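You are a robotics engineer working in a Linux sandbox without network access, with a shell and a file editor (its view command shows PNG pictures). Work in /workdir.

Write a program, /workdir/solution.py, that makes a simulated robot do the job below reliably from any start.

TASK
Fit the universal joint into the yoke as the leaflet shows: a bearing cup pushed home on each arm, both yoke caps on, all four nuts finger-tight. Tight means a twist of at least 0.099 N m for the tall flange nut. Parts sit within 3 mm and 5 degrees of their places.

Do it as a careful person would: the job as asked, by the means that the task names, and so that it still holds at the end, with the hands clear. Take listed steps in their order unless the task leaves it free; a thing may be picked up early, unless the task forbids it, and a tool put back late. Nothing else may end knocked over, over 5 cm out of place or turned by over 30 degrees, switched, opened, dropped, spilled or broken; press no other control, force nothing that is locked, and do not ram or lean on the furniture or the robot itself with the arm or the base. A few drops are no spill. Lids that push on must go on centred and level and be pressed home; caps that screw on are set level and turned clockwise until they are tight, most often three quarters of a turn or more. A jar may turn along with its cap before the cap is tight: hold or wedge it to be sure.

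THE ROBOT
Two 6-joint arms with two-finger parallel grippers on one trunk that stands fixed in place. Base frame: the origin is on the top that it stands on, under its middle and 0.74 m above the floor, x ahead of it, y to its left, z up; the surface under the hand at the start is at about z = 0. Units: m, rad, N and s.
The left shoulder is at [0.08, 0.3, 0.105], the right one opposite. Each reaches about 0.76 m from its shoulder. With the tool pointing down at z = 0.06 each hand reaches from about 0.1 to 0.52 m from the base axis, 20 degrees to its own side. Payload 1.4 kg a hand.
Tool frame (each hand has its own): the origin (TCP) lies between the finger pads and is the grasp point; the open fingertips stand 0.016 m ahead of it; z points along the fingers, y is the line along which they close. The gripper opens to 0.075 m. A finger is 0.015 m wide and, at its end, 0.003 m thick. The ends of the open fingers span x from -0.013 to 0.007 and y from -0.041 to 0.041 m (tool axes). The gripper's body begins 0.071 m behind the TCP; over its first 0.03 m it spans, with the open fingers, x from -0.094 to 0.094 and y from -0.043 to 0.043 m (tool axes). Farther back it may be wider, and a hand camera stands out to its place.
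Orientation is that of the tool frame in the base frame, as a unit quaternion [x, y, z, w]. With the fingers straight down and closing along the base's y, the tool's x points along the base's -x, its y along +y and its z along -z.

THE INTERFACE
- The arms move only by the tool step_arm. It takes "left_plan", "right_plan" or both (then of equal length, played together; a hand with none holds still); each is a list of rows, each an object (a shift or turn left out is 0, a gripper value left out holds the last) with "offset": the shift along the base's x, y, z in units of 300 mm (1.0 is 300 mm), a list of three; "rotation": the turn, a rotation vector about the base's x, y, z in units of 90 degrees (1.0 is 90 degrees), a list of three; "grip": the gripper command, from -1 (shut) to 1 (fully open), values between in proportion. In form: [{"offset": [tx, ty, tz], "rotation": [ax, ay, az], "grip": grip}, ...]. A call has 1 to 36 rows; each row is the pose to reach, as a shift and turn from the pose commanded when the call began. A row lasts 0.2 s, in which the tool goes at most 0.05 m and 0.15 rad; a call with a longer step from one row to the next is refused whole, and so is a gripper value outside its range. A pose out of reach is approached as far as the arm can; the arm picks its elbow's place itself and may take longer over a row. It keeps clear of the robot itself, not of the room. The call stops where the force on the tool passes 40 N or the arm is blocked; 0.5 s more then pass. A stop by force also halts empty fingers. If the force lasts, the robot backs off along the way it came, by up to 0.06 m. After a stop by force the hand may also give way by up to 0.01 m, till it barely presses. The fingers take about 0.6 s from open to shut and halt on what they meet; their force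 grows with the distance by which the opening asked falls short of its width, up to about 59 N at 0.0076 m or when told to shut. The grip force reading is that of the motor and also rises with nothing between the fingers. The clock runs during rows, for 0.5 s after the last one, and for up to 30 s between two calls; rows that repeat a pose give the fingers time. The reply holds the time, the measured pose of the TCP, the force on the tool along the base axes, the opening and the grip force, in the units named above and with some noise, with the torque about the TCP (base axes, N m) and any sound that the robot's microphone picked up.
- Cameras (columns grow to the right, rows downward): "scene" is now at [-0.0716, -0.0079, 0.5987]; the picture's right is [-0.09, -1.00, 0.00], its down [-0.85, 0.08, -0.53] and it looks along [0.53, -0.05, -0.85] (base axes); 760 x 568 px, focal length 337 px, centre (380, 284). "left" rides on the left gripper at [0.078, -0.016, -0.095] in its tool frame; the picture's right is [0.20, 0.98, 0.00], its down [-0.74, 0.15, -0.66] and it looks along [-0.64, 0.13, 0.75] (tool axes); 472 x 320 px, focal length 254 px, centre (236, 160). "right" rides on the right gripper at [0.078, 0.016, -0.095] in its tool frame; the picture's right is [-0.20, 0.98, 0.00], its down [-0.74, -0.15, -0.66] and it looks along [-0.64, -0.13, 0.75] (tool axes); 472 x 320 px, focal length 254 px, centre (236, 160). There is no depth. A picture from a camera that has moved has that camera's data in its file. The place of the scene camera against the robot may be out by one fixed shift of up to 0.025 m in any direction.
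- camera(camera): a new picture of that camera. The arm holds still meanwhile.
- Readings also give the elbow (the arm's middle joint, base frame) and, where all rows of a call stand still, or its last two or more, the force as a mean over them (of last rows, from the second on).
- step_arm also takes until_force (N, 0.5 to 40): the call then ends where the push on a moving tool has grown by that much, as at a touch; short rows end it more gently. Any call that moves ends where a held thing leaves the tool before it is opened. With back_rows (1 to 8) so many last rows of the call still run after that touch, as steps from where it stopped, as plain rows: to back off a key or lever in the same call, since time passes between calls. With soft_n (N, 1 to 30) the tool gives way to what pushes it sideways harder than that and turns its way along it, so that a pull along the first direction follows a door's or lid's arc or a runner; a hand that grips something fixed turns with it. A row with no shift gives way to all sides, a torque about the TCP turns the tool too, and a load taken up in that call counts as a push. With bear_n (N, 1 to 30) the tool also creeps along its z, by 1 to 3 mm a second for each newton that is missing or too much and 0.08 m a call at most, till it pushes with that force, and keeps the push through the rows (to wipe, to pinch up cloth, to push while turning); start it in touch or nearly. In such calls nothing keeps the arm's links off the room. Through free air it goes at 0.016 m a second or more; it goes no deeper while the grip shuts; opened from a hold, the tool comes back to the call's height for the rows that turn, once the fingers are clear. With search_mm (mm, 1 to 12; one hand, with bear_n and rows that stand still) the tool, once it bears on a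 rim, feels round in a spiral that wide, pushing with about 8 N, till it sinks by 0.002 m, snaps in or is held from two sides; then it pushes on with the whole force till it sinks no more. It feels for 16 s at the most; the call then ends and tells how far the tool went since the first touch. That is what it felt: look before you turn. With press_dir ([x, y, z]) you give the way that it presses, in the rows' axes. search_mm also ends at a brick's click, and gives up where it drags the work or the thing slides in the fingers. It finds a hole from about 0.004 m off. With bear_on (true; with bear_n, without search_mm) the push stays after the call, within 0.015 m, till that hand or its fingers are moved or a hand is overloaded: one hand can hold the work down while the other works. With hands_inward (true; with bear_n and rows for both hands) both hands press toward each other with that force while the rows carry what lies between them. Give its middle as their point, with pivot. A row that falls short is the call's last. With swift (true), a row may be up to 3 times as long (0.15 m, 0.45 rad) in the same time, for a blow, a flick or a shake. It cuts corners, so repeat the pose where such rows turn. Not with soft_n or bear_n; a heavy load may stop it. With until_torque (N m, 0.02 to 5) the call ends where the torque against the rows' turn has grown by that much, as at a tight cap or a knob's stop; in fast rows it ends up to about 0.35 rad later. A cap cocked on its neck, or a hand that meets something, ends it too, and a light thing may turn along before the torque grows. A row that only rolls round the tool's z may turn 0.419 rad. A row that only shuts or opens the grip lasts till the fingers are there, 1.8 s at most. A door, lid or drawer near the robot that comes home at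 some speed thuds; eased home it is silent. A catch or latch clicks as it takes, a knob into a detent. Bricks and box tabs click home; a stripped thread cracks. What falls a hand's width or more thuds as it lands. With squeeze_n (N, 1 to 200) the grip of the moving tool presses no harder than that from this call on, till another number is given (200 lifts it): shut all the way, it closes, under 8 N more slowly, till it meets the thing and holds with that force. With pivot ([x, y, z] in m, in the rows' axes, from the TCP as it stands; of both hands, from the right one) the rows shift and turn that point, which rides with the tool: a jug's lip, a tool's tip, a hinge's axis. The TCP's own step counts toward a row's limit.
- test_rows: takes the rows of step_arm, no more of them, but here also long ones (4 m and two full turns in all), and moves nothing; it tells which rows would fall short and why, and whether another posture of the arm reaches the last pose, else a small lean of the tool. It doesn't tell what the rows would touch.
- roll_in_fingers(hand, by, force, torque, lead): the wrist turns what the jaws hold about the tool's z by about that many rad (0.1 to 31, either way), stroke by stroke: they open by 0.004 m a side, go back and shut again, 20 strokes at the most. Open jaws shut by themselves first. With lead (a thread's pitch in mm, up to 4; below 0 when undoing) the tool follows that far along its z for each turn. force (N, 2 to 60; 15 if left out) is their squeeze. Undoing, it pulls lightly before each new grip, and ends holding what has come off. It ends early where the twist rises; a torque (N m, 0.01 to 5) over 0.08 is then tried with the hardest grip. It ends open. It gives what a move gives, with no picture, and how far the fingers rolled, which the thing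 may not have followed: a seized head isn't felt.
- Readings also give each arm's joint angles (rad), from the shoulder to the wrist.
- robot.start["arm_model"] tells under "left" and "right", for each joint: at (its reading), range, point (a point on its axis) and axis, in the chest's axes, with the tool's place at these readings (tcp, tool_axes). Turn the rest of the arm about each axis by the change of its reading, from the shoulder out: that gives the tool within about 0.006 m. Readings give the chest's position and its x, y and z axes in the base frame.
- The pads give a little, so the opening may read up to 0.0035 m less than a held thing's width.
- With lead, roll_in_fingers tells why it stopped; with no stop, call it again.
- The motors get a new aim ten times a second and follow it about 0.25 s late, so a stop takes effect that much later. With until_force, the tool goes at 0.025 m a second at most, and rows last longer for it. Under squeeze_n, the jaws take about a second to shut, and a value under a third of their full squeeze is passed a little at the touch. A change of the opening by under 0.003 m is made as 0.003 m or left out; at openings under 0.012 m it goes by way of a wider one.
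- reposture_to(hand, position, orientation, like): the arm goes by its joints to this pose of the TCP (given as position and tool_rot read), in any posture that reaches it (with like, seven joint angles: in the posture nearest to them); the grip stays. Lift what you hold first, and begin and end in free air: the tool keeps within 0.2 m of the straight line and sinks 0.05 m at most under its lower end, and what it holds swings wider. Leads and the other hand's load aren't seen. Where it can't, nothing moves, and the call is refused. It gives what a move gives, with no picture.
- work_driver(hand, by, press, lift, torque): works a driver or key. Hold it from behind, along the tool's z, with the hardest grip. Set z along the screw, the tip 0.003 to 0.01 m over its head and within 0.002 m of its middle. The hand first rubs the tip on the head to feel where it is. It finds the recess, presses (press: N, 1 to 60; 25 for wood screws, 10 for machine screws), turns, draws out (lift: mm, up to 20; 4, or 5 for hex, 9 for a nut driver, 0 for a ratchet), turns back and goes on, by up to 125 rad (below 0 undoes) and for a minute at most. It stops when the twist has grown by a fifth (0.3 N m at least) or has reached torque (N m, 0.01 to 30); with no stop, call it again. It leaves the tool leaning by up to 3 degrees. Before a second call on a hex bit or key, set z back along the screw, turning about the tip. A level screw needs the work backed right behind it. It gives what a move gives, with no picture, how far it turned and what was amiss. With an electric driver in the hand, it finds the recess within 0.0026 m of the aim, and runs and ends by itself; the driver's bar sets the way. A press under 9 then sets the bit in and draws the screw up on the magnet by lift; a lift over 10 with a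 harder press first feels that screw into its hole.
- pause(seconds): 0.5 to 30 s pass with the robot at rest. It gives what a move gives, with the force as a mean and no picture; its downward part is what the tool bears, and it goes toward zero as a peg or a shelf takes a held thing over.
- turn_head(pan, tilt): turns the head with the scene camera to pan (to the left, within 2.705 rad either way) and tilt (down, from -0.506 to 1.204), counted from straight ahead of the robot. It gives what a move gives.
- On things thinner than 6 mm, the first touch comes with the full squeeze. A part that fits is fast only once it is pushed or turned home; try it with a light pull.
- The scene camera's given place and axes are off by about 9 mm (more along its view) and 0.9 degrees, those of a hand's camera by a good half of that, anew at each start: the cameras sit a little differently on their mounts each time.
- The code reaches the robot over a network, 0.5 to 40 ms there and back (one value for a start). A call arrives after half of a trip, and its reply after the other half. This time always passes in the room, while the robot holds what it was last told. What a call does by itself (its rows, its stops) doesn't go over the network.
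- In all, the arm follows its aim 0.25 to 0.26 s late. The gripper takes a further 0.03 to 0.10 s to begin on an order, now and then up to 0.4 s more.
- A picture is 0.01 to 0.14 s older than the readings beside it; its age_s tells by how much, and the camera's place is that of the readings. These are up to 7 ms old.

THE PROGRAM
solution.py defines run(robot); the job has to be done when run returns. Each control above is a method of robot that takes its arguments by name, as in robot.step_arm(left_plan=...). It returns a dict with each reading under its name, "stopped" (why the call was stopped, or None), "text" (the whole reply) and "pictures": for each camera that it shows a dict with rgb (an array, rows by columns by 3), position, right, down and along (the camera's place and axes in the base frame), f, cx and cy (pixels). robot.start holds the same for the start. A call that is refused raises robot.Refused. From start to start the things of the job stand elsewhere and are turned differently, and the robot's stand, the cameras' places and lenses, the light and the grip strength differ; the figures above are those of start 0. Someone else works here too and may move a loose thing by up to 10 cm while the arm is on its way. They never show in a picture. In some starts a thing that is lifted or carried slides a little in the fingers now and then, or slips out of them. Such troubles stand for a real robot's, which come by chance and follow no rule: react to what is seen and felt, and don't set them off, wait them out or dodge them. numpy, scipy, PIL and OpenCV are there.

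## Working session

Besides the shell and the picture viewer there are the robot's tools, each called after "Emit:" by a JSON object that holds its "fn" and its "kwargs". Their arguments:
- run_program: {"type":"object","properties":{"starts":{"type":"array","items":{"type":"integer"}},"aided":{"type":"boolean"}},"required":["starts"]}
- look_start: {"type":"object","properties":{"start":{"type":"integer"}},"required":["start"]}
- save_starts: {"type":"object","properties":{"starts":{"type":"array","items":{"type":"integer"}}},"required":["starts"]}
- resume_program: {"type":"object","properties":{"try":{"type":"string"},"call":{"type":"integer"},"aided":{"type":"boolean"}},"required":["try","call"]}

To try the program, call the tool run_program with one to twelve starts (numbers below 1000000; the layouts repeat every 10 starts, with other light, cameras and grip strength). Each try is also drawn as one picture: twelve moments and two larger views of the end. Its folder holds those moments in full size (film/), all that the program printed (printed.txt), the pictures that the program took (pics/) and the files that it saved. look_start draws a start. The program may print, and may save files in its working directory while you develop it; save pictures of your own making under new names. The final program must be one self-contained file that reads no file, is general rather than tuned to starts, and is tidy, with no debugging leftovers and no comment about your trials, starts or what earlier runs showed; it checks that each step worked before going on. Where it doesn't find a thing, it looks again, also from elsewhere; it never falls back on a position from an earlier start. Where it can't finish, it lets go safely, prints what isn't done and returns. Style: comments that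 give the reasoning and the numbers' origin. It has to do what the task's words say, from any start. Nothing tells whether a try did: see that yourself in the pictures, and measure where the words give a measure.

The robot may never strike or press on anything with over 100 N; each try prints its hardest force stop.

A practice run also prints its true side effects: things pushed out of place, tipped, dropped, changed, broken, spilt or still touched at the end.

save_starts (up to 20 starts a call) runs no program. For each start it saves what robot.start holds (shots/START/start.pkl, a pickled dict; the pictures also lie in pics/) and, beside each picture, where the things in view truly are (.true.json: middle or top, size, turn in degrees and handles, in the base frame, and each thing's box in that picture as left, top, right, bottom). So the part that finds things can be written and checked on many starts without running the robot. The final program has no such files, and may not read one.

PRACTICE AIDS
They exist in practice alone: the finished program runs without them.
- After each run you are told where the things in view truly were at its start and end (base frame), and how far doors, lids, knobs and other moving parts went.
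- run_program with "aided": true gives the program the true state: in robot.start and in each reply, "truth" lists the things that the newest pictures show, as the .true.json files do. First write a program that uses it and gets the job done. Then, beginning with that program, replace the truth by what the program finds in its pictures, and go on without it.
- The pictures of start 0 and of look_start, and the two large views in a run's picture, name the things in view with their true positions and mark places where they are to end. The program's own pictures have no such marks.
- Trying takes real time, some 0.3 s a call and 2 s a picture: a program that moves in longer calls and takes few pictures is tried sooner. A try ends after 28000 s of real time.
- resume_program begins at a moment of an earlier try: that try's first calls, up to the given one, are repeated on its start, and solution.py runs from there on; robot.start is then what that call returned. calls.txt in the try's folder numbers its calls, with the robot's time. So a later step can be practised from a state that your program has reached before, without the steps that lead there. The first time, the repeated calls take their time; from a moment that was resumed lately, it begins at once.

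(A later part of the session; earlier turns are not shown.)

```bash
cd /workdir; cat src/scout.py src/bench.py
```

```text
# ---------------------------------------------------------------- finding things

SEARCH_RADIUS = 0.55        # round the yoke; what lies farther off belongs to the next work place


class Scout:
    """Finds things: first from the head, then from close by with a hand's camera."""

    def __init__(self, robot):
        self.link = Link(robot)
        self.hands = [Hand(self.link, side) for side in ("right", "left")]
        self.busy = None            # the hand that is not parked
        self.errand = None          # that hand, and the pose it was last sent to
        self.held = None            # the part in it; its place is the part's pose in the tool's frame
        self.visits = []            # (point, camera's place) of the close pictures of this search
        self.blanks = []            # points where a close picture showed no part
        self.head_error, self.bench, self.room = np.eye(4), None, None

    # ---- from the head

    def head_picture(self, pan):
        self.link.do("turn_head", pan=pan, tilt=1.1)
        return Picture(self.link.do("camera", camera="scene")["pictures"]["scene"])

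    def survey(self):
        """Find the yoke, take it to stand level on the bench, and map what is round it."""
        start = self.link.now["pictures"]
        pictures = [Picture(start["scene"]), self.head_picture(0.6), self.head_picture(-0.9)]
        for picture in pictures + [Picture(start[hand.side]) for hand in self.hands]:
            seen = find_yoke(picture)
            if seen is not None:
                break
        else:
            raise Trouble("the yoke is nowhere to be seen")
        yoke = lying_at(seen[:3, 3] * [1, 1, 0], heading(seen[:3, 0]))
        if picture in pictures:
            self.head_error = inverse(picture.told) @ yoke @ inverse(seen) @ picture.told
        self.bench = Bench(yoke)
        self.room = Room(self.hands, self.bench)
        pictures = [self.levelled(picture) for picture in pictures]
        self.bench.find_leaflet(pictures, self.room.outline())
        self.bench.find_walls(pictures, self.room.outline())
        for picture in pictures[::-1]:
            self.bench.chart(picture)
        for hand in self.hands:
            hand.home = self.room.waiting_posture(hand)
            if size(hand.home - hand.motors) > DEG:
                hand.run([hand.home] * 2)

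    def levelled(self, picture):
        """A head picture with its camera put where the yoke shows it to be."""
        yoke, picture.camera = self.bench.yoke, picture.told @ self.head_error
        match = picture.fit(single(YOKE), yoke, yoke, belief([8, 8, 3], [0.2, 0.2, 1]), self.bench.assembly()[1:],
                            reaches=(8, 6, 4, 3, 2, 2))
        if match.share > 0.45:
            picture.camera = yoke @ inverse(match.place) @ picture.camera
        return picture

    def rescan(self, point):
        self.bench.chart(self.levelled(self.head_picture(float(np.clip(heading(point + 0.2 * EX), -1.2, 1.2)))))

    # ---- getting about

    def load(self):
        return self.held and (self.held.kind.shape, self.held.place)

    def carried(self, picture):
        return [(self.held.kind.shape, picture.tool @ self.held.place)] if self.held else []

    def park(self):
        if self.busy:
            self.room.travel(self.busy, self.busy.from_motors(self.busy.home), OPENING)
        self.busy = None

    def go(self, hand, tool, width=None):
        if hand is not self.busy:
            self.park()
        self.busy, self.errand, hand.play = hand, (hand, tool), np.zeros(6)
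        joints = hand.chain.solve(tool)
        if hand.margin(joints) < 0:
            raise Trouble("the place is out of reach")
        self.room.travel(hand, joints, width, self.load())

    def views(self, hand, point, *distances, without=None):
        """Poses to look at a point from, their costs, and where the camera is in each."""
        tools, costs = self.room.views(hand, point, *distances)
        eyes = (tools @ hand.mount)[:, :3, 3]
        for shape, place in self.bench.assembly(without) + self.bench.leaflet:
            costs += 3 * shape.hides(carry(inverse(place), point), carry(inverse(place), eyes), 0.002)
        way = np.abs(hand.chain.solve(tools) - hand.joints) @ [0.2, 0.1, 0.1, 0.1, 0.1, 0.15]
        return tools, costs + way + 0.5 * (hand is not self.busy) + 0.7 * (not hand.calibrated), eyes

    def calibrate(self, hand):
        """Sight the yoke from postures as unlike as may be, and fit the arm's errors to that."""
        yoke, tried, sightings, pictures = self.bench.yoke, [], [], []
        other = self.hands[hand is self.hands[0]]
        while len(sightings) < 6 and len(tried) < 12:
            tools, costs, _ = self.views(hand, carry(yoke, 0.04 * EZ), (0.22, 0.26, 0.3))
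            if not len(tools):
                break
            joints = hand.chain.solve(tools)
            if tried:
                apart = np.linalg.norm((joints[:, None] - tried) * [2, 1, 1, 1, 1, 0.3], axis=-1)
                costs = 0.4 * costs - apart.min(1)
            tried.append(joints[costs.argmin()])
            self.go(hand, tools[costs.argmin()], OPENING)
            picture = hand.look(mend_mount=len(tried) < 4)
            match = self.bench.sight(picture, yoke, rough=len(sightings) < 3)
            if match.share > 0.5:
                sightings.append((picture.motors, inverse(picture.camera) @ match.place))
                picture.camera = yoke @ inverse(sightings[-1][1])
                pictures.append(picture)
                misses = hand.calibrate(yoke, sightings, other if other.calibrated else None)
        if len(sightings) < 3 or np.median(misses) > 2 * MM:
            raise Trouble(f"the {hand.side} hand gets no clear sight of the yoke")
        hand.calibrated = True
        if not other.calibrated:
            other.chain.base = other.told_base + hand.chain.base - hand.told_base
        for picture in pictures:
            self.bench.chart(picture)

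    def look(self, hand):
        """A hand's picture, tied to the yoke where enough of that shows from close by. Wrong fits stay under 0.6."""
        picture, yoke = hand.look(), self.bench.yoke
        picture.tied = False
        if size(picture.camera[:3, 3] - yoke[:3, 3]) < 0.33:
            expected = picture.tool @ inverse(hand.chain.tool(hand.joints - hand.play)) @ yoke      # by the motors alone
            match = self.bench.sight(picture, expected, self.carried(picture))
            picture.tied = match.share > 0.62 and match.count > 40
            if picture.tied:
                hand.correct(picture, yoke, match.place)
        return picture

    def visit(self, point, without=None, across=None):
        """A close picture of a point from a side that is new, and across a direction; None if no hand gets there."""
        options = []
        for hand in self.hands:
            tools, costs, eyes = self.views(hand, point, without=without)
            for before, eye in self.visits:
                costs += 2 * (size(before - point) < 0.04) * np.exp(-((eyes - eye) ** 2).sum(1) / 0.1 ** 2)
            if across is not None:
                costs += 3 * (unit(eyes - point) @ across) ** 2
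            options += [Choice(cost, hand, place=tool) for cost, tool in zip(costs, tools)]
        best = cheapest(options)
        if best.hand and not best.hand.calibrated:
            self.calibrate(best.hand)
            return self.visit(point, without, across)
        self.visits.append((point, (best.place @ best.hand.mount)[:3, 3] if best.hand else point))
        if best.hand is None:
            return None
        self.go(best.hand, best.place, OPENING)
        return self.look(best.hand)

    # ---- searching

    def doubt(self, points):
        """What speaks against looking at each point: its distance from the yoke, and earlier looks."""
        away = np.linalg.norm(points[..., :2] - self.bench.yoke[:2, 3], axis=-1)
        looks = [(point, 1.0) for point, _ in self.visits] + [(point, 0.5) for point in self.blanks]
        before = sum(weight * np.exp(-((points - point)[..., :2] ** 2).sum(-1) / 0.03 ** 2) for point, weight in looks)
        return np.where(away < SEARCH_RADIUS, 1.5 * away + before, np.inf)

    def find(self, kind, hint):
        """A loose part of this kind. The likeliest blobs come first, then a look from the head, then what was hidden."""
        bench, self.visits = self.bench, []
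        for attempt in range(30):
            known = [thing for thing in bench.loose if thing.kind is kind]
            if known:
                return min(known, key=lambda thing: size(thing.place[:3, 3] - hint))
            if attempt % 4 == 2:
                self.rescan(hint)
            if attempt == 18:
                bench.forget(bench.yoke[:3, 3], SEARCH_RADIUS)
            glimpses = [(misfit + self.doubt(point), point) for point, misfit in bench.glimpses(kind)]
            cost, point = min(glimpses, key=lambda entry: entry[0], default=(np.inf, None))
            if cost > 1.9 + 0.1 * attempt:
                hidden = bench.hiding_places()
                if not len(hidden):
                    continue
                point = hidden[np.argmin(self.doubt(hidden) + 3 * np.linalg.norm(hidden - hint, axis=1))]
            picture = self.visit(point)
            if picture is not None:
                self.take_in(picture, point, 1 - 0.007 * attempt)
        raise DeadEnd(f"no {kind.name} is to be found")

    def take_in(self, picture, point, least):
        """Chart a close picture and name the blob that is nearest to the point, if its merit is so high."""
        self.bench.chart(picture)
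        blobs = [middle for middle, _ in self.bench.glimpses(NUTS) if size((middle - point)[:2]) < 0.04]
        thing = self.bench.identify(picture, min(blobs, key=lambda middle: size(middle - point), default=point), least)
        if thing:
            self.bench.enter(thing)
        else:
            self.blanks.append(point)


# ---------------------------------------------------------------- the bench

CELL = 0.004
MAP_CORNER, MAP_CELLS = np.array([-0.5, -1.0]), (350, 500)      # all that the arms can reach
UNSEEN, GREEN, WOOD, PLATE, DARK, LIGHT = range(6)              # the last two: something lies there
AXIS = pose(AXIS_HEIGHT * MM * EZ)


def opened(mask, pixels):
    """The mask without what is narrower than so many pixels."""
    return cv2.morphologyEx(mask.astype(np.uint8), cv2.MORPH_OPEN, np.ones((pixels, pixels), np.uint8)) > 0


def grown(mask, pixels):
    return cv2.dilate(mask.astype(np.uint8), np.ones((2 * pixels + 1,) * 2, np.uint8)) > 0


def distance_from(mask):
    """Each cell's distance from the marked ones, below 0 among them."""
    outside, inside = (cv2.distanceTransform(m.astype(np.uint8), cv2.DIST_L2, 5) for m in (~mask, mask))
    return np.clip(outside - inside, -500, 500) * CELL


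def nearest_value(values, known):
    """For each cell, the value of the nearest known one."""
    return values[tuple(ndimage.distance_transform_edt(~known, return_distances=False, return_indices=True))]


def column_distance(beside, above):
    return np.hypot(np.maximum(beside, 0), np.maximum(above, 0)) + np.minimum(np.maximum(beside, above), 0)


def settled(place, before):
    """A part that has slid and turned on the bench to about this place has kept its height and its tilt."""
    step = gap(before, place)
    return nudged(before, step * [1, 1, 0, 0, 0, 1])


class Thing:
    def __init__(self, kind, place):
        self.kind, self.place = kind, place


class Bench:
    """What stands and lies round the robot, as the pictures have shown it.

    All places count from the yoke as the scene camera first showed it; each hand is tied to that.
    """

    def __init__(self, yoke):
        self.yoke, self.leaflet = yoke, []
        self.fitted, self.loose = [], []        # things in the yoke, and those that were seen from close by
        self.firm = []                          # fitted things that have no play left: they are marks, like the yoke
        self.cells = np.dstack([*(np.indices(MAP_CELLS) * CELL + MAP_CORNER[:, None, None]),
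                                np.full(MAP_CELLS, BOARD_TOP * MM)])
        self.labels = np.full(MAP_CELLS, UNSEEN, np.uint8)
        self.top, self.walls = np.ones(MAP_CELLS, bool), np.zeros(MAP_CELLS, bool)
        self.layers = []

    def index(self, points):
        return tuple(np.clip(((points[..., :2] - MAP_CORNER) / CELL + 0.5).astype(int), 0, np.array(MAP_CELLS) - 1).T)

    def near(self, point, radius):
        return np.linalg.norm(self.cells[..., :2] - point[:2], axis=-1) < radius

    def assembly(self, without=None):
        return [(YOKE, self.yoke)] + [(thing.kind.shape, thing.place) for thing in self.fitted if thing is not without]

    def sample(self, picture, image):
        """An image's value at each cell; 0 where the cell is out of view or seen too flatly."""
        offsets = self.cells - picture.camera[:3, 3]
        values = cv2.remap(image.astype(np.uint8), picture.project(self.cells).astype(np.float32), None, cv2.INTER_NEAREST)
        return values * (np.linalg.norm(offsets, axis=-1) < -2.6 * offsets[..., 2]) * (offsets @ picture.camera[:3, 2] > 0.02)

    # ---- tall things

    def gather(self, pictures, test, hidden, robot):
        """For each cell: 1 where a test of its pixel holds, -1 where it does not, 0 where no picture shows it."""
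        found = np.zeros(MAP_CELLS, np.uint8)
        for picture in pictures:
            values = self.sample(picture, (1 + test(picture)) * ~picture.cover(hidden, 0.012, robot))
            found = np.where(found > 0, found, values)
        return np.array([0, -1, 1], np.float32)[found]

    def find_leaflet(self, pictures, robot):
        """Its foot is a straight edge, 420 mm long, that faces the yoke and has bench past both ends."""
        bare = self.gather(pictures, lambda picture: picture.map("ground") > -0.2, self.assembly(), robot)
        around, best = self.cells[..., :2] - self.yoke[:2, 3], 0.5
        away, window = np.linalg.norm(around, axis=-1), np.dstack(np.indices((131, 131)) - 65) * CELL / MM
        for yaw in np.arange(-180, 0, 2) * DEG:
            u, v = np.moveaxis(window @ turn(yaw * EZ)[:2, :2], 2, 0)
            zones = [(abs(u) < 205) & (abs(v - 14) < 12), (abs(u) < 205) & (abs(v + 14) < 12),
                     (abs(abs(u) - 228) < 14) & (abs(v - 10) < 8)]
            kernel = sum(share * zone / zone.sum() for share, zone in zip((-0.4, 0.3, 0.3), zones))
            scores = cv2.filter2D(bare, -1, kernel) * (away < 0.42) * (around @ turn(yaw * EZ)[:2, 1] > 0.7 * away)
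            if scores.max() > best:
                best, foot = scores.max(), self.cells[np.unravel_index(scores.argmax(), MAP_CELLS)] * [1, 1, 0]
                self.leaflet = [(LEAFLET, lying_at(foot, yaw) @ pose(-LEAFLET.corners[:, 1].min() * EY))]

    def find_walls(self, pictures, robot):
        """Whatever else is wide and pale is taken to be tall. The floor is browner than the walls."""
        def is_pale(picture):
            tint = cv2.blur(picture.tint, (7, 7))
            return (np.abs(tint[..., 0] - 0.08) < 0.115) & (tint[..., 1] < -0.12) & (picture.light > 0.45)

        green = opened(self.gather(pictures, lambda picture: picture.like("green") > 0.5, self.leaflet, robot) > 0, 8)
        outline = cv2.convexHull(cv2.findNonZero(green.astype(np.uint8)))
        self.top = cv2.fillConvexPoly(np.zeros(MAP_CELLS, np.uint8), outline, 1) > 0
        pale = self.gather(pictures, is_pale, self.assembly() + self.leaflet, robot)
        beyond = nearest_value(pale, (pale != 0) & ~grown(self.top, 5)) > 0
        self.walls = opened(np.where(self.top, pale > 0, beyond), 16)
        self.refresh()

    # ---- low things

    def chart(self, picture):
        """Enter what a picture shows: bare bench, and blobs small enough to be a part."""
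        grounds = np.array([picture.like("green", 1.3), picture.like("wood"), picture.like("blue")])
        labels = (GREEN + grounds.argmax(0)).astype(np.uint8)
        # Bright metal mirrors the colour it lies on, but it stands out from the light around it.
        pixels_a_mm = picture.f * MM / picture.camera[2, 3]
        usual = cv2.medianBlur(np.clip(picture.light * 80, 0, 255).astype(np.uint8), 2 * int(20 * pixels_a_mm) + 1) / 80
        odd = (grounds.max(0) < 0.3) | (picture.light < 0.3) | (np.abs(picture.light - usual) > 0.3 * usual + 0.05)
        stroke = max(2, int(2.5 * pixels_a_mm))
        odd = ~opened(~opened(odd, 2), stroke)
        upper = Shape()
        upper.pieces = YOKE.pieces[1:]      # a part may lie on the plate
        hidden = picture.cover([(upper, self.yoke)] + self.assembly()[1:], 0.002) | picture.cover(self.leaflet, 0.006)
        known = picture.cover([(thing.kind.shape, thing.place) for thing in self.loose], 0.006)
        cut = picture.cover(picture.fingers(), 0.002)
        cut[:2], cut[-2:], cut[:, :2], cut[:, -2:] = True, True, True, True
        count, blobs, boxes, middles = cv2.connectedComponentsWithStats(
            opened(odd & ~hidden & ~known & ~cut, stroke + 1).astype(np.uint8))
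        depths = carry(inverse(picture.camera), picture.on_level(middles, 0.008))[:, 2]
        unsure = boxes[:, 2:4].max(1) * depths / picture.f > 0.11      # the spider is the widest part, 77 mm
        unsure[blobs[grown(cut, 2)]], unsure[0] = True, False
        labels[blobs > 0] = np.where(picture.light < 0.75, DARK, LIGHT)[blobs > 0]
        labels[hidden | known | cut | grown(unsure[blobs], stroke)] = UNSEEN
        seen = self.sample(picture, labels)
        self.labels = np.where(seen > 0, seen, self.labels)
        self.refresh()

    def clear_round(self, thing):
        """From now on the thing's own shape stands for it, and for its blob."""
        close = self.near(thing.place[:3, 3], thing.kind.shape.reach + 0.03)
        close[close] = thing.kind.shape.distance(carry(inverse(thing.place), self.cells[close])) < 0.02
        self.labels[close] = nearest_value(self.labels, np.isin(self.labels, (GREEN, WOOD, PLATE)))[close]
        self.refresh()

    def enter(self, thing):
        self.loose = [other for other in self.loose if size((other.place - thing.place)[:3, 3]) > 0.012] + [thing]
        self.clear_round(thing)

    def forget(self, point, radius):
        """What lies there is no longer known; the board is taken to be where it was."""
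        self.labels[self.near(point, radius) & (self.labels != WOOD)] = UNSEEN
        self.refresh()

    def hiding_places(self):
        """Points of the bench that no picture has shown, and that nothing is known to stand on."""
        points = self.cells[::4, ::4][(opened(self.labels == UNSEEN, 4) & self.top & ~self.walls)[::4, ::4]]
        for shape, place in self.assembly() + self.leaflet:
            points = points[shape.distance(carry(inverse(place), points + 0.004 * EZ)) > 0.006]
        return points

    def refresh(self):
        """Distances from the walls, from the board, and from where a part does or may lie (27 mm at most)."""
        low = opened(self.labels == UNSEEN, 3) | (self.labels >= DARK)
        self.layers = [(distance_from(self.walls) - 0.015, 9.0), (distance_from(low), 0.027),
                       (distance_from(opened(self.labels == WOOD, 4)), BOARD_TOP * MM)]

    def footing(self, picture, shape, place):
        """A part's pose moved along the line of sight to the height of what shows round its foot."""
        ray, lowest = (place - picture.camera)[:3, 3], carry(place, shape.corners)[:, 2].min()
        moved = {top: pose(ray * (top * MM - lowest) / ray[2]) @ place for top in (0, BOARD_TOP, PLATE_TOP)}
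        if (np.abs((inverse(self.yoke) @ moved[PLATE_TOP])[:2, 3]) < YOKE.pieces[0][0].max(0)[:2] + MM).all():
            return moved[PLATE_TOP]
        ring = circle([*moved[BOARD_TOP][:2, 3], BOARD_TOP * MM], EZ, shape.reach + MM, 48)
        x, y = picture.project(ring[picture.visible(ring, self.assembly() + [(shape, moved[BOARD_TOP])])]).astype(int).T
        return moved[BOARD_TOP if picture.like("wood")[y, x].sum() > picture.like("green")[y, x].sum() else 0]

    def glimpses(self, kind):
        """Each blob's middle, and how unlike that kind of part it is."""
        count, blobs = cv2.connectedComponents(grown((self.labels >= DARK) & self.top, 1).astype(np.uint8))
        for k in range(1, count):
            cells = (blobs == k) & (self.labels >= DARK)
            if cells.sum() >= 4:
                light = np.mean(self.labels[cells] == LIGHT)
                shade = light if kind is CAPS else max(0.0, 1 - 4 * light)
                yield self.cells[cells].mean(0), abs(math.log(cells.sum() * CELL ** 2 / kind.area)) + 1.5 * shade

    def locate(self, picture, kind, place, radius, tilts=(), spread=20, tries=1):
        """The merit and the match of a loose part that shows within so many metres of a pose.

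        Along the line of sight it may be off by the spread (mm). With a merit above 1 the part is there.
        A large part counts for more, as its edges are less likely to fit by chance.
        """
        pieces, others, ray = single(kind.shape), self.assembly(), (place - picture.camera)[:3, 3]
        turns = [angle * DEG * EZ for angle in (-4, 0, 4)] + list(tilts)
        places = [nudged(place, np.r_[unit(ray) * depth * MM, vector]) for depth in (-4, 0, 4) for vector in turns]
        firmness, results = belief([spread, spread, 2.5], [10, 10, 5] if len(tilts) else [0.7, 0.7, 5]), [(0.0, None)]
        for _, start in picture.search(pieces, places, 2 + int(radius * picture.f / size(ray)), others, alone=True)[:tries]:
            match = picture.fit(pieces, start, pose(place[:3, 3], start[:3, :3]), firmness, others)
            score = picture.slide(picture.template(pieces, match.place, others, alone=True), 0)[0]
            if match.count > 30:
                results.append((match.share + score + 0.11 * math.log(kind.area / NUTS.area), match))
        return max(results, key=lambda result: result[0])

    def identify(self, picture, point, least=1.0):
        """The part that a close picture shows at about this point, or None. It may lean on something."""
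        pixel, guesses = picture.project(point), []
        radius = int(0.022 * picture.f / size(point - picture.camera[:3, 3]))
        for kind in KINDS:
            found = []
            for rest, period in kind.looks:
                foot = picture.on_level(pixel, rest[2, 3] + 0.004) - rest[2, 3] * EZ     # between bench and board
                places = [lying_at(foot, yaw) @ rest for yaw in np.arange(0, period, 10 * DEG)]
                found += picture.search(single(kind.shape), places, radius, self.assembly(), alone=True)[:2]
            for _, start in sorted(found, key=lambda entry: -entry[0])[:4]:
                start = self.footing(picture, kind.shape, start)
                merit, match = self.locate(picture, kind, start, 0.003)
                if match:       # a part that is half hidden, or a lying nut, is a few lines that many things have
                    merit -= 0.5 * np.mean(~picture.visible(carry(start, kind.shape.corners), self.assembly()))
                    merit -= 0.1 * (kind is NUTS and abs(start[2, 2]) < 0.5)
                    guesses.append((merit, kind, settled(match.place, start)))
        merit, kind, place = max(guesses, key=lambda guess: guess[0], default=(0, None, None))
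        if 0.6 < merit < 1.25:
            tilts = np.vstack([circle((0, 0, 0), EZ, angle * DEG, 8) for angle in (20, 40)])
            leaning, match = self.locate(picture, kind, place, 0.006, tilts)
            if leaning > max(merit, 1) + 0.2:
                merit, place = leaning, self.footing(picture, kind.shape, match.place)
        return Thing(kind, place) if merit > least else None

    def sight(self, picture, expected, carried=(), rough=False):
        """The yoke as a hand's picture shows it. The hand is off by a few mm; if rough, by up to 6 degrees and 20 mm."""
        pieces = single(YOKE) + [(thing.kind.shape, inverse(self.yoke) @ thing.place) for thing in self.firm]
        others = [(thing.kind.shape, thing.place) for thing in self.fitted if thing not in self.firm] + list(carried)
        depths, angles, pixels, firmness, reaches = (((-20, -10, 0, 10, 20), (-6, 0, 6), 70, belief(20, 4), (10, 8, 6, 4, 3, 2, 2))
                                                     if rough else ((-4, 0, 4), (0,), 16, belief(3, 0.5), (3, 3, 2, 2)))
        places = [pose(picture.camera[:3, 2] * depth * MM) @ expected @ spin(angle * DEG * EZ) for depth in depths for angle in angles]
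        starts = [start for _, start in picture.search(pieces, places, pixels, others, level=False)[:3 if rough else 2]]
        return max((picture.fit(pieces, start, expected, firmness, others, reaches) for start in starts or [expected]),
                   key=lambda match: match.share)

    # ---- room

    def distance(self, points, without=None):
        """How far each point is from the bench and from all on it. What is known less well counts as nearer."""
        room, cells = points[:, 2].copy(), self.index(points)
        for beside, top in self.layers:
            room = np.minimum(room, column_distance(beside[cells], points[:, 2] - top))
        solids = [(*solid, 0.0) for solid in self.assembly(without)] + [(*solid, 0.008) for solid in self.leaflet]
        for thing in self.loose:
            if thing is not without:
                solids.append((thing.kind.shape, thing.place, 0.002))
            if thing.kind is CUPS and thing.place[2, 3] > 0.019:
                solids.append((CRADLE, lying_at(thing.place[:3, 3], heading(thing.place[:3, 0])), 0.0))
        for shape, place, doubt in solids:
            near = np.flatnonzero(np.linalg.norm(points - place[:3, 3], axis=1) - shape.reach - doubt < np.minimum(room, 0.09))
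            room[near] = np.minimum(room[near], shape.distance(carry(inverse(place), points[near])) - doubt)
        return room


def find_yoke(picture):
    """The best match of the yoke round any yellow blob (its rest for the spider), or None."""
    _, _, boxes, middles = cv2.connectedComponentsWithStats((picture.like("yellow", 1.3) > 0.4).astype(np.uint8))
    found = []
    for middle in middles[1:][boxes[1:, 4] > 30]:
        point = picture.on_level(middle, (AXIS_HEIGHT - 12) * MM) * [1, 1, 0]
        if size(point) < 0.6:
            found += picture.search(single(YOKE), [lying_at(point, yaw * DEG) for yaw in range(-180, 0, 6)], 8)[:1]
    score, start = max(found, key=lambda entry: entry[0], default=(0, None))
    if score < 0.12:
        return None
    return picture.fit(single(YOKE), start, start, belief([20, 20, 15], [0.5, 0.5, 10]), reaches=(4, 3, 3, 2, 2)).place
```

```bash
cd /workdir; cat src/arm.py src/kinds.py
```

```text
# ---------------------------------------------------------------- arms

MOVING = [0, 1, 3, 4, 5, 6]     # the third of the seven joints listed is a dummy
UPRIGHT = np.array([0, 0, 0, 0, math.pi / 2, 0])    # the joints' readings with the arm straight up
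LIMIT_BERTH = 0.05              # rad kept from a joint's end: the arm's aim lies about that far off
SPRINGS = np.array([350, 350, 350, 11, 13, 8.0])    # N m a joint gives per rad that it lags
OPENING = 0.075


class Trouble(Exception):
    """A step did not go as planned."""


class DeadEnd(Exception):
    """Trying again would not help."""


def chained(points, axes, angles):
    """How each link of a chain moves when its joints turn by these angles."""
    cross, angles = np.cross(np.eye(3), axes[:, None]), np.asarray(angles)[..., None, None]
    turns = np.eye(3) + np.sin(angles) * cross + (1 - np.cos(angles)) * (cross @ cross)
    moves = np.zeros(turns.shape[:-2] + (4, 4))
    moves[..., :3, :3], moves[..., 3, 3] = turns, 1
    moves[..., :3, 3] = points - (turns @ points[..., None])[..., 0]
    for k in range(1, len(axes)):
        moves[..., k, :, :] = moves[..., k - 1, :, :] @ moves[..., k, :, :]
    return moves


class Chain:
    """An arm's geometry, from the robot's own description. All methods take many postures at once.

    Angles count from the upright arm. That lies in one plane, and its last two axes meet in the wrist.
    """

    AXES = np.array([EZ, EY, EY, EY, EX, EZ])

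    def __init__(self, model, chest):
        points, axes = np.array(model["point"])[MOVING] + chest, unit(np.array(model["axis"])[MOVING])
        moves = chained(points, axes, UPRIGHT - np.array(model["at"])[MOVING])
        self.signs = np.sign(((moves[:, :3, :3] @ axes[..., None])[..., 0] * self.AXES).sum(1))
        self.limits = np.sort(self.angles(np.array(model["range"]).T), axis=0)
        self.limits[0, 2] = 0.35        # at 0.24 rad the arm is straight, and small moves take the elbow far
        self.base = points[0] * [1, 1, 0]
        self.points = (np.array([carry(*pair) for pair in zip(moves, points)]) - self.base) * [1, 0, 1]
        self.points[4:] = self.points[5, 0], 0, self.points[4, 2]
        self.tip = pose((carry(moves[5], np.add(model["tcp"], chest)) - self.base) * [1, 0, 1])

    def angles(self, readings):
        return (np.asarray(readings)[..., MOVING] - UPRIGHT) * self.signs

    def hinges(self, joints):
        """A point of each joint's axis, the axes, and the tool's pose."""
        moves = chained(self.points, self.AXES, joints)
        moves[..., :3, 3] += self.base
        turns = moves[..., :3, :3]
        return ((turns @ self.points[..., None])[..., 0] + moves[..., :3, 3], (turns @ self.AXES[..., None])[..., 0],
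                moves[..., 5, :, :] @ self.tip)

    def tool(self, joints):
        return self.hinges(joints)[2]

    def planar(self):
        """Shoulder, upper arm, forearm and wrist link as complex numbers z + ix: a pitch multiplies them."""
        flat = self.points[1:5, 2] + 1j * self.points[1:5, 0]
        return flat[0], np.diff(flat)

    def levers(self, joints):
        """The moment of a unit weight at the wrist about each joint."""
        outward = (self.planar()[1] * np.exp(1j * np.cumsum(joints[..., 1:4], axis=-1))).imag
        levers = np.zeros(joints.shape)
        levers[..., 1:4] = np.cumsum(outward[..., ::-1], axis=-1)[..., ::-1]
        return levers

    def solve(self, places):
        """Joints for these tool poses, with the elbow up; NaN where the arm is too short."""
        places = np.asarray(places)
        axes = places[..., :3, :3]
        wrist = places[..., :3, 3] + axes @ (self.points[5] - self.tip[:3, 3]) - self.base
        bearing = np.arctan2(wrist[..., 1], wrist[..., 0])
        cos, sin = np.cos(bearing), np.sin(bearing)
        normal = cos[..., None] * axes[..., 1, :] - sin[..., None] * axes[..., 0, :]    # the plane's, in tool axes
        pitch = np.arctan2(cos * axes[..., 0, 2] + sin * axes[..., 1, 2], axes[..., 2, 2])
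        root, (upper, fore, last) = self.planar()
        span = wrist[..., 2] + 1j * np.hypot(wrist[..., 0], wrist[..., 1]) - root - last * np.exp(1j * pitch)
        with np.errstate(invalid="ignore"):
            elbow = np.arccos((abs(span) ** 2 - abs(upper) ** 2 - abs(fore) ** 2) / (2 * abs(upper * fore)))
            elbow -= np.angle(fore / upper)
            shoulder = np.angle(span / (upper + fore * np.exp(1j * elbow)))
            return np.stack([bearing, shoulder, elbow, wrap(pitch - shoulder - elbow),
                             -np.arcsin(normal[..., 2]), np.arctan2(normal[..., 0], normal[..., 1])], -1)


class Link:
    """The robot, and its newest readings."""

    def __init__(self, robot):
        self.robot, self.now = robot, dict(robot.start)

    def do(self, control, **arguments):
        try:
            reply = getattr(self.robot, control)(**arguments)
        except self.robot.Refused as refusal:
            raise Trouble(f"{control} was refused: {refusal}") from None
        self.now.update(reply)
        return reply


class Hand:
    """One arm with its gripper and camera. Poses in and out are true ones, not the motors' readings."""

    def __init__(self, link, side):
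        self.link, self.side = link, side
        self.chain = Chain(link.now["arm_model"][side], np.array(link.now["chest position"]))
        self.told_base = self.chain.base
        self.errors = np.zeros(12)      # each joint's offset, and its sag for each metre of lever
        self.play = np.zeros(6)         # what the last sighting showed beyond that, in the joints
        self.calibrated = False
        self.bench_tint = None
        self.grip, self.aim = 1.0, self.motors
        self.home = self.motors         # where it waits; at the start it stands clear of everything
        picture = Picture(link.now["pictures"][side])
        self.told_mount = inverse(self.read) @ picture.told
        self.mount, self.mount_share = self.told_mount, 0.6
        self.find_fingers(picture)

    def reading(self, name):
        return self.link.now[f"{self.side}_{name}"]

    @property
    def width(self):
        return self.reading("grip_width")

    @property
    def read(self):
        return pose(self.reading("position") + self.chain.base - self.told_base,
                    Rotation.from_quat(self.reading("tool_rot")).as_matrix())

    @property
    def motors(self):
        """The tool's pose is read more finely than the joints, so the joints are reckoned from it."""
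        rough, fine = self.chain.angles(self.reading("joint angles")), self.chain.solve(self.read)
        return fine if np.abs(fine - rough).max() < 0.05 else rough

    def bend(self, joints, errors=None):
        errors = self.errors if errors is None else errors
        return errors[:6] + errors[6:12] * self.chain.levers(joints)

    def from_motors(self, motors):
        return motors + self.bend(motors) + self.play

    def to_motors(self, joints):
        return joints - self.play - self.bend(joints - self.errors[:6])

    @property
    def joints(self):
        return self.from_motors(self.motors)

    @property
    def place(self):
        return self.chain.tool(self.joints)

    def margin(self, joints):
        """How far the motors stay from their limits; far below 0 where there is no posture."""
        with np.errstate(invalid="ignore"):
            motors = self.to_motors(joints)
        room = np.minimum(motors - self.chain.limits[0], self.chain.limits[1] - motors).min(-1)
        return np.nan_to_num(room, nan=-9.0)

    # ---- seeing

    def fingers(self):
        return [(FINGERS[side], pose(side * self.width / 2 * EY)) for side in (1, -1)]

    def find_fingers(self, picture):
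        """The fingers are in every picture: where they show tells how the camera truly sits."""
        picture = picture.seen_from(self.told_mount)
        starts = [pose(self.told_mount[:3, 2] * depth * MM) for depth in range(-12, 13, 4)]
        for _, start in picture.search(self.fingers(), starts, 26, level=False)[:4]:
            match = picture.fit(self.fingers(), start, np.eye(4), belief(4, 0.3), reaches=(6, 4, 3, 2, 2))
            if match.share > self.mount_share:
                self.mount, self.mount_share = inverse(match.place) @ self.told_mount, match.share

    def look(self, mend_mount=False):
        picture = Picture(self.link.do("camera", camera=self.side)["pictures"][self.side], self.bench_tint)
        if mend_mount:
            self.find_fingers(picture)
        self.bench_tint = picture.bench_tint
        picture.motors, picture.tool = self.motors, self.place
        picture.camera = picture.tool @ self.mount
        picture.in_front = [(shape, inverse(self.mount) @ T) for shape, T in self.fingers()]
        return picture

    def calibrate(self, target, sightings, known=None):
        """Fit the joints' errors and the base's place to sightings of a known pose.

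        Each sighting is (motors, that pose in the camera's frame). Gives how far each is then off.
        A hand that is known already tells where the trunk stands.
        """
        motors, seen = (np.array(column) for column in zip(*sightings))
        self.chain.base = self.told_base + (known.chain.base - known.told_base if known else 0)
        # Offsets of a few degrees, sag of about one, a camera known to a millimetre, and the
        # scene camera's error, which all places on the bench have in common.
        spreads = np.r_[np.full(12, 3 * DEG), np.full(3, 0.7 * MM), np.full(3, 0.3 * DEG), np.full(2, 0.003 if known else 0.015)]

        def misses(scaled):
            x = scaled * spreads
            places = self.chain.tool(motors + self.bend(motors, x)) @ nudged(self.mount, x[12:18]) @ seen
            shifts = places[:, :3, 3] + np.r_[x[18:], 0] - target[:3, 3]
            turns = turn_vector(places[:, :3, :3] @ target[:3, :3].T)
            return np.r_[shifts.ravel() / (0.6 * MM), turns.ravel() / (0.3 * DEG), scaled]

        fitted = least_squares(misses, np.zeros(20), loss="soft_l1", f_scale=2)
        x = fitted.x * spreads
        self.errors, self.play, self.chain.base = x[:12], np.zeros(6), self.chain.base + np.r_[x[18:], 0]
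        return np.linalg.norm(fitted.fun[:3 * len(motors)].reshape(-1, 3), axis=1) * 0.6 * MM

    def correct(self, picture, true, seen):
        """A fixed thing at its true pose showed as if at another: the hand is off by the difference."""
        shift = true @ inverse(seen)
        picture.tool, picture.camera = shift @ picture.tool, shift @ picture.camera
        joints = self.chain.solve(picture.tool)
        if np.isfinite(joints).all():
            self.play = joints - picture.motors - self.bend(picture.motors)

    # ---- its own room

    def body(self, width):
        """The gripper, the wrist and the camera as balls in the tool's frame: x, y, z, radius."""
        camera, stalk = self.mount[:3, 3] - 0.009 * self.mount[:3, 2], np.array([-0.014, 0, -0.125])
        groups = [(grid((-82, -44, -4), (-31, 0, 31), [-70]) * MM, 14),
                  (grid((-62, -30, -2), np.array([-1, 1]) * (width / 2 / MM + 14), [-60]) * MM, 13),
                  (grid([-44], [0], (-100, -135, -170, -205)) * MM, 36),
                  (np.linspace(stalk, camera, 4)[1:3], 11), ([camera], 20)]
        return np.vstack([np.c_[points, np.full(len(points), radius * MM)] for points, radius in groups])

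    def balls(self, joints, width=OPENING):
        """For each posture the centres of the hand's balls, then 7 of the forearm, then 4 of the upper arm; and radii.

        The forearm runs 60 mm beside the elbow, and the housing of the wrist's motor stands out by 110 mm.
        """
        points, axes, tools = self.chain.hinges(np.reshape(joints, (-1, 6)))
        body, (_, shoulder, elbow, end, wrist, _) = self.body(width), points.swapaxes(0, 1)
        corner = elbow + 0.17 * (end - elbow) - 0.2 * np.cross(axes[:, 2], end - elbow)
        links = [*(wrist - out * axes[:, 4] for out in (0.04, 0.083)), *np.linspace(corner, end, 5), *np.linspace(shoulder, elbow, 6)[2:]]
        return (np.concatenate([carry_each(tools, body[:, :3]), np.stack(links, 1)], 1),
                np.r_[body[:, 3], 0.032, 0.032, np.full(9, 0.043)])

    # ---- moving

    def aimed(self, pressing=True):
        return self.from_motors(self.aim) if pressing else self.joints

    def run(self, path, width=None, pressing=False, **options):
        """Send rows through these postures; gives why the move ended early, or None.

        Rows count from the arm's own aim, which lies a little off where it stands. In free air that
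        lag is kept, so each move takes out the miss of the one before. While pressing it must not
        add up, so then the rows count from the posture that was last aimed at.
        """
        if width is not None:
            self.grip = float(np.clip(2 * width / OPENING - 1, -1, 1))
        stations = [self.aim if pressing else self.motors]
        for motors in self.to_motors(np.array(path)):       # a row may go 0.05 m and 0.15 rad at most
            step = gap(*self.chain.tool([stations[-1], motors]))
            turning = max(size(step[3:]), np.abs(motors - stations[-1])[[0, 5]].sum())
            count = 1 + int(max(size(step[:3]) / 0.044, turning / (0.4 if options.get("swift") else 0.14)))
            stations += list(np.linspace(stations[-1], motors, count + 1)[1:])
        for first in range(0, len(stations) - 1, 36):
            here, *places = self.chain.tool(stations[first:first + 37])
            rows = [{"offset": (step[:3] / 0.3).tolist(), "rotation": (step[3:] / (math.pi / 2)).tolist(),
                     "grip": self.grip} for step in (gap(here, there).round(7) for there in places)]
            reply = self.link.do("step_arm", **{self.side + "_plan": rows}, **options)
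            ending = reply["stopped"] or ("out of reach" if "out of reach" in reply["text"] else None)
            if ending:
                self.aim = self.motors
                return ending
        self.aim = stations[-1]
        return None

    def glide(self, *places, pace=0.012, rest=2, pressing=False, **options):
        """Go on straight lines through the poses, so far in a row, and rest for some rows."""
        poses, last = [], self.chain.tool(self.aimed(pressing))
        for place in places:
            step = gap(last, place)
            count = max(1, math.ceil(size(step[:3]) / pace), math.ceil(size(step[3:]) / 0.135))
            poses += [nudged(last, step * (k + 1) / count) for k in range(count)]
            last = place
        path = self.chain.solve(poses)
        if self.margin(path).min() < -0.02:
            raise Trouble("a straight move is out of reach")
        return self.run(list(path) + [path[-1]] * rest, pressing=pressing, **options)

    def roll(self, place):
        """Roll to a pose near by, the way round that the last joint allows, with the TCP on a straight line."""
        ends = np.array([self.joints, self.chain.solve(place)])
        tools = self.chain.tool(np.linspace(*ends, 2 + int(np.abs(ends[1] - ends[0])[[0, 5]].sum() / 0.33)))
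        tools[:, :3, 3] = np.linspace(*tools[[0, -1], :3, 3], len(tools))
        return self.run([*self.chain.solve(tools[1:]), ends[1], ends[1]], swift=True)

    def open_to(self, width, **options):
        return self.run([self.aimed()], width, pressing=True, **options)

    def press(self, place, force, sway=np.zeros((2, 3)), pressing=True):
        """Go to a pose and press with the fingertips: aim beyond it by what each joint's spring needs for its share.

        On the way the hand goes round an ellipse with the two half-axes of sway, which swells and dies away.
        """
        joints = self.chain.solve(place)
        if self.margin(joints) < -0.02:
            return "out of reach"
        points, axes, _ = self.chain.hinges(joints)
        aim = joints + np.cross(axes, carry(place, FINGER_SKIN[0] * EZ) - points) @ force / SPRINGS
        shares = np.linspace(0, 1, 21 if sway.any() else 6)[1:, None]
        offsets = np.c_[np.sin(5 * math.pi * shares), np.cos(5 * math.pi * shares)] @ sway * np.clip(5 * (1 - shares), 0, 1)
        swaying = np.nan_to_num(self.chain.solve([pose(offset) @ place for offset in offsets]) - joints)
        start = self.aimed(pressing)
        return self.run(list(start + np.minimum(1.3 * shares, 1) * (aim - start) + swaying) + [aim], pressing=pressing)


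# ---------------------------------------------------------------- how the parts lie and are held

SIGHT = np.array([-0.6, 0, 0.8])        # from a hand's camera to its fingertips, in the tool's axes


def hanging(yaw, pitch=0.0):
    """Axes of a tool that points down, its camera looking toward yaw; pitch leans the fingers that way."""
    return turn(yaw * EZ) @ turn(-pitch * EY) @ np.diag([-1.0, 1, -1])


def finger_points(width):
    one = FINGER_SKIN + width / 2 * EY
    return np.vstack([one, one * [1, -1, 1]])


class Grasps:
    """Poses of the tool in a part's frame, the part's width between the pads, and what speaks against each."""

    def __init__(self, entries):
        self.poses, self.widths, self.costs = (np.array(column, float) for column in zip(*entries))

    def tilted(self, angle):
        """The same with the part turned about the line between the pads."""
        return Grasps(zip([spin(angle * T[:3, 1]) @ T for T in self.poses], self.widths, self.costs))


def pinches(yaw, contacts, pitches=range(0, 360, 10), spots=((0, 12), (3.5, 12.6), (-3.5, 12.6))):
    """Tool poses that put a spot of the pads, 3 to 4 mm inside their edge, on a point of the part."""
    return [pose(np.array(contact) * MM - axes @ (x, 0, z) * MM, axes) for contact in contacts for x, z in spots
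            for axes in (hanging(yaw * DEG, pitch * DEG) for pitch in pitches)]


def cup_grasps():
    """The pads touch a cup along a line, which has to be long enough even where the hand is a millimetre off.

    A cup that the camera sees end on shows poorly how it sits in the fingers.
    """
    line = np.outer(np.linspace(1 - CUP_HALF, CUP_HALF - CUP_SEAL, 65), EX) * MM       # a point each 0.2 mm
    for T in pinches(0, [(x, 0, 0) for x in (-6.3, -4.5, -2, 3)]):
        x, _, z = carry(inverse(T), line).T / MM
        covered = 0.2 * np.sum((np.abs(x) < 6) & (z < 14.8))
        if covered > 3.9:
            end_on = abs(T[0, :3] @ SIGHT) > math.cos(22 * DEG)
            yield T, 2 * CUP_RADIUS * MM, 6 / covered - 0.4 + 0.8 * end_on


def cap_grasps():
    """Across the bridge or a leg; or end to end, which leaves the fingers only 4 mm a side to spare.

    A cap that the camera sees end on, or that is held far from its middle, shows poorly how it sits.
    """
    for x, z, cost in ((0, 6.3, 0.0), (19, 3, 0.15), (-19, 3, 0.15)):
        for T in pinches(0, [(x, 0, z)]):
            yield T, 16 * MM, cost + 1.2 * (T[0, :3] @ SIGHT) ** 8
    for T in pinches(90, [(0, 0, 0)]):
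        yield T, 66 * MM, 0.8


def nut_grasps():
    """By two flats, or less well by two corners; 1.5 mm above the middle the tips stay off the flange."""
    for yaw, width, cost in ((0, 13, 0.0), (90, 15, 1.0)):
        for T in pinches(yaw, [(0, 0, 1.5)]):
            yield T, width * MM, cost + 0.3 * (1 + T[2, 2])


def spider_grasps():
    """Only a leaning pad's corner gets down to the hub between two arms. Held by an arm, it may droop."""
    for T in pinches(0, [(30, 0, 0)], spots=[(0, 11)]):
        yield T, 16 * MM, 2.0
    for pitch in (35, 40, 45):
        for T in pinches(45, [(-0.7, -0.7, 3)], [pitch], [(7, 15.8)]):
            yield T, 34 * MM, abs(pitch - 40) / 20


def pushes():
    """Poses of the shut fingers with their tips, and nothing else, against the plane x = 0 from behind."""
    skin = finger_points(0)
    for lean, azimuth, twist in grid((0, 20, 40, 55, 65, 80), range(0, 360, 30), range(0, 360, 30)) * DEG:
        axes = turn(azimuth * EX) @ hanging(0, math.pi / 2 - lean) @ turn(twist * EZ)
        points = skin @ axes.T
        foremost = points[:, 0] > points[:, 0].max() - 0.5 * MM
        if skin[foremost, 2].min() > 15 * MM:
            yield pose(-points[foremost].mean(0), axes)


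def shoves():
    """Poses of the shut fingers with their tips over the origin and their lowest point on the plane z = 0."""
    for yaw, pitch, lean in grid(range(0, 360, 15), range(-40, 61, 10), range(-45, 46, 15)) * DEG:
        tool = pose(axes=hanging(yaw, pitch) @ turn(lean * EX)) @ pose(-FINGER_SKIN[0] * EZ)
        yield pose(-carry(tool, finger_points(0))[:, 2].min() * EZ) @ tool


class Kind:
    """A kind of part. Each rest is (turn vector in degrees, height in mm, degrees of yaw after which it repeats).

    Put down leaning by one of the tilts, half of what would topple it, it still falls on the face meant.
    In the last rest it may be found turned about its own z by one of the rolls.
    """

    def __init__(self, name, shape, area, weight, symmetries, rests, tilts, grasps, rolls=()):
        self.name, self.shape, self.weight = name, shape, weight        # N, from its volume in steel
        self.area = area * MM * MM      # what it covers of the bench
        self.tilts = [0.0] + [sign * tilt * DEG for tilt in tilts for sign in (1, -1)]
        self.symmetries, self.grasps = np.array(symmetries), Grasps(grasps)
        self.rests = [(pose(height * MM * EZ, turn(np.array(vector) * DEG)), period * DEG) for vector, height, period in rests]
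        self.looks = self.rests + [(self.rests[-1][0] @ spin(roll * DEG * EZ), self.rests[-1][1]) for roll in rolls]

    def at_rest(self, place):
        """The rest on the bare bench that is nearest to a pose."""
        options = [(rest, place @ symmetry) for rest, _ in self.rests for symmetry in self.symmetries]
        rest, place = max(options, key=lambda option: option[0][2, :3] @ option[1][2, :3])
        return lying_at(place[:3, 3] * [1, 1, 0], turn_vector(place[:3, :3] @ rest[:3, :3].T)[2]) @ rest


def turns_about(axis, count):
    return [spin(2 * math.pi * k / count * axis) for k in range(count)]


SPIDERS = Kind("spider", SPIDER, 2800, 2.8, [a @ b for a in turns_about(EZ, 4) for b in turns_about(EX, 2)],
               [((0, 0, 0), 12, 90)], [], spider_grasps())
CUPS = Kind("cup", CUP, 700, 0.5, turns_about(EX, 24),
            [((0, 0, 0), CUP_RADIUS, 360), ((0, -90, 0), CUP_HALF, 15), ((0, 90, 0), CUP_HALF, 15)], [17], cup_grasps())
CAPS = Kind("cap", CAP, 1700, 1.0, turns_about(EZ, 2),
            [((0, 0, 0), CAP_HEIGHT / 2, 180), ((180, 0, 0), CAP_HEIGHT / 2, 180), ((90, 0, 0), 8, 360)], [20], cap_grasps())
NUTS = Kind("nut", NUT, 280, 0.1, turns_about(EZ, 6),
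            [((0, 0, 0), NUT_HEIGHT / 2, 60), ((180, 0, 0), NUT_HEIGHT / 2, 60), ((90, 0, 0), 7, 360)], [15, 28],
            nut_grasps(), rolls=[-20, 20])
KINDS, PUSHES, SHOVES = (SPIDERS, CAPS, CUPS, NUTS), np.array(list(pushes())), np.array(list(shoves()))
```

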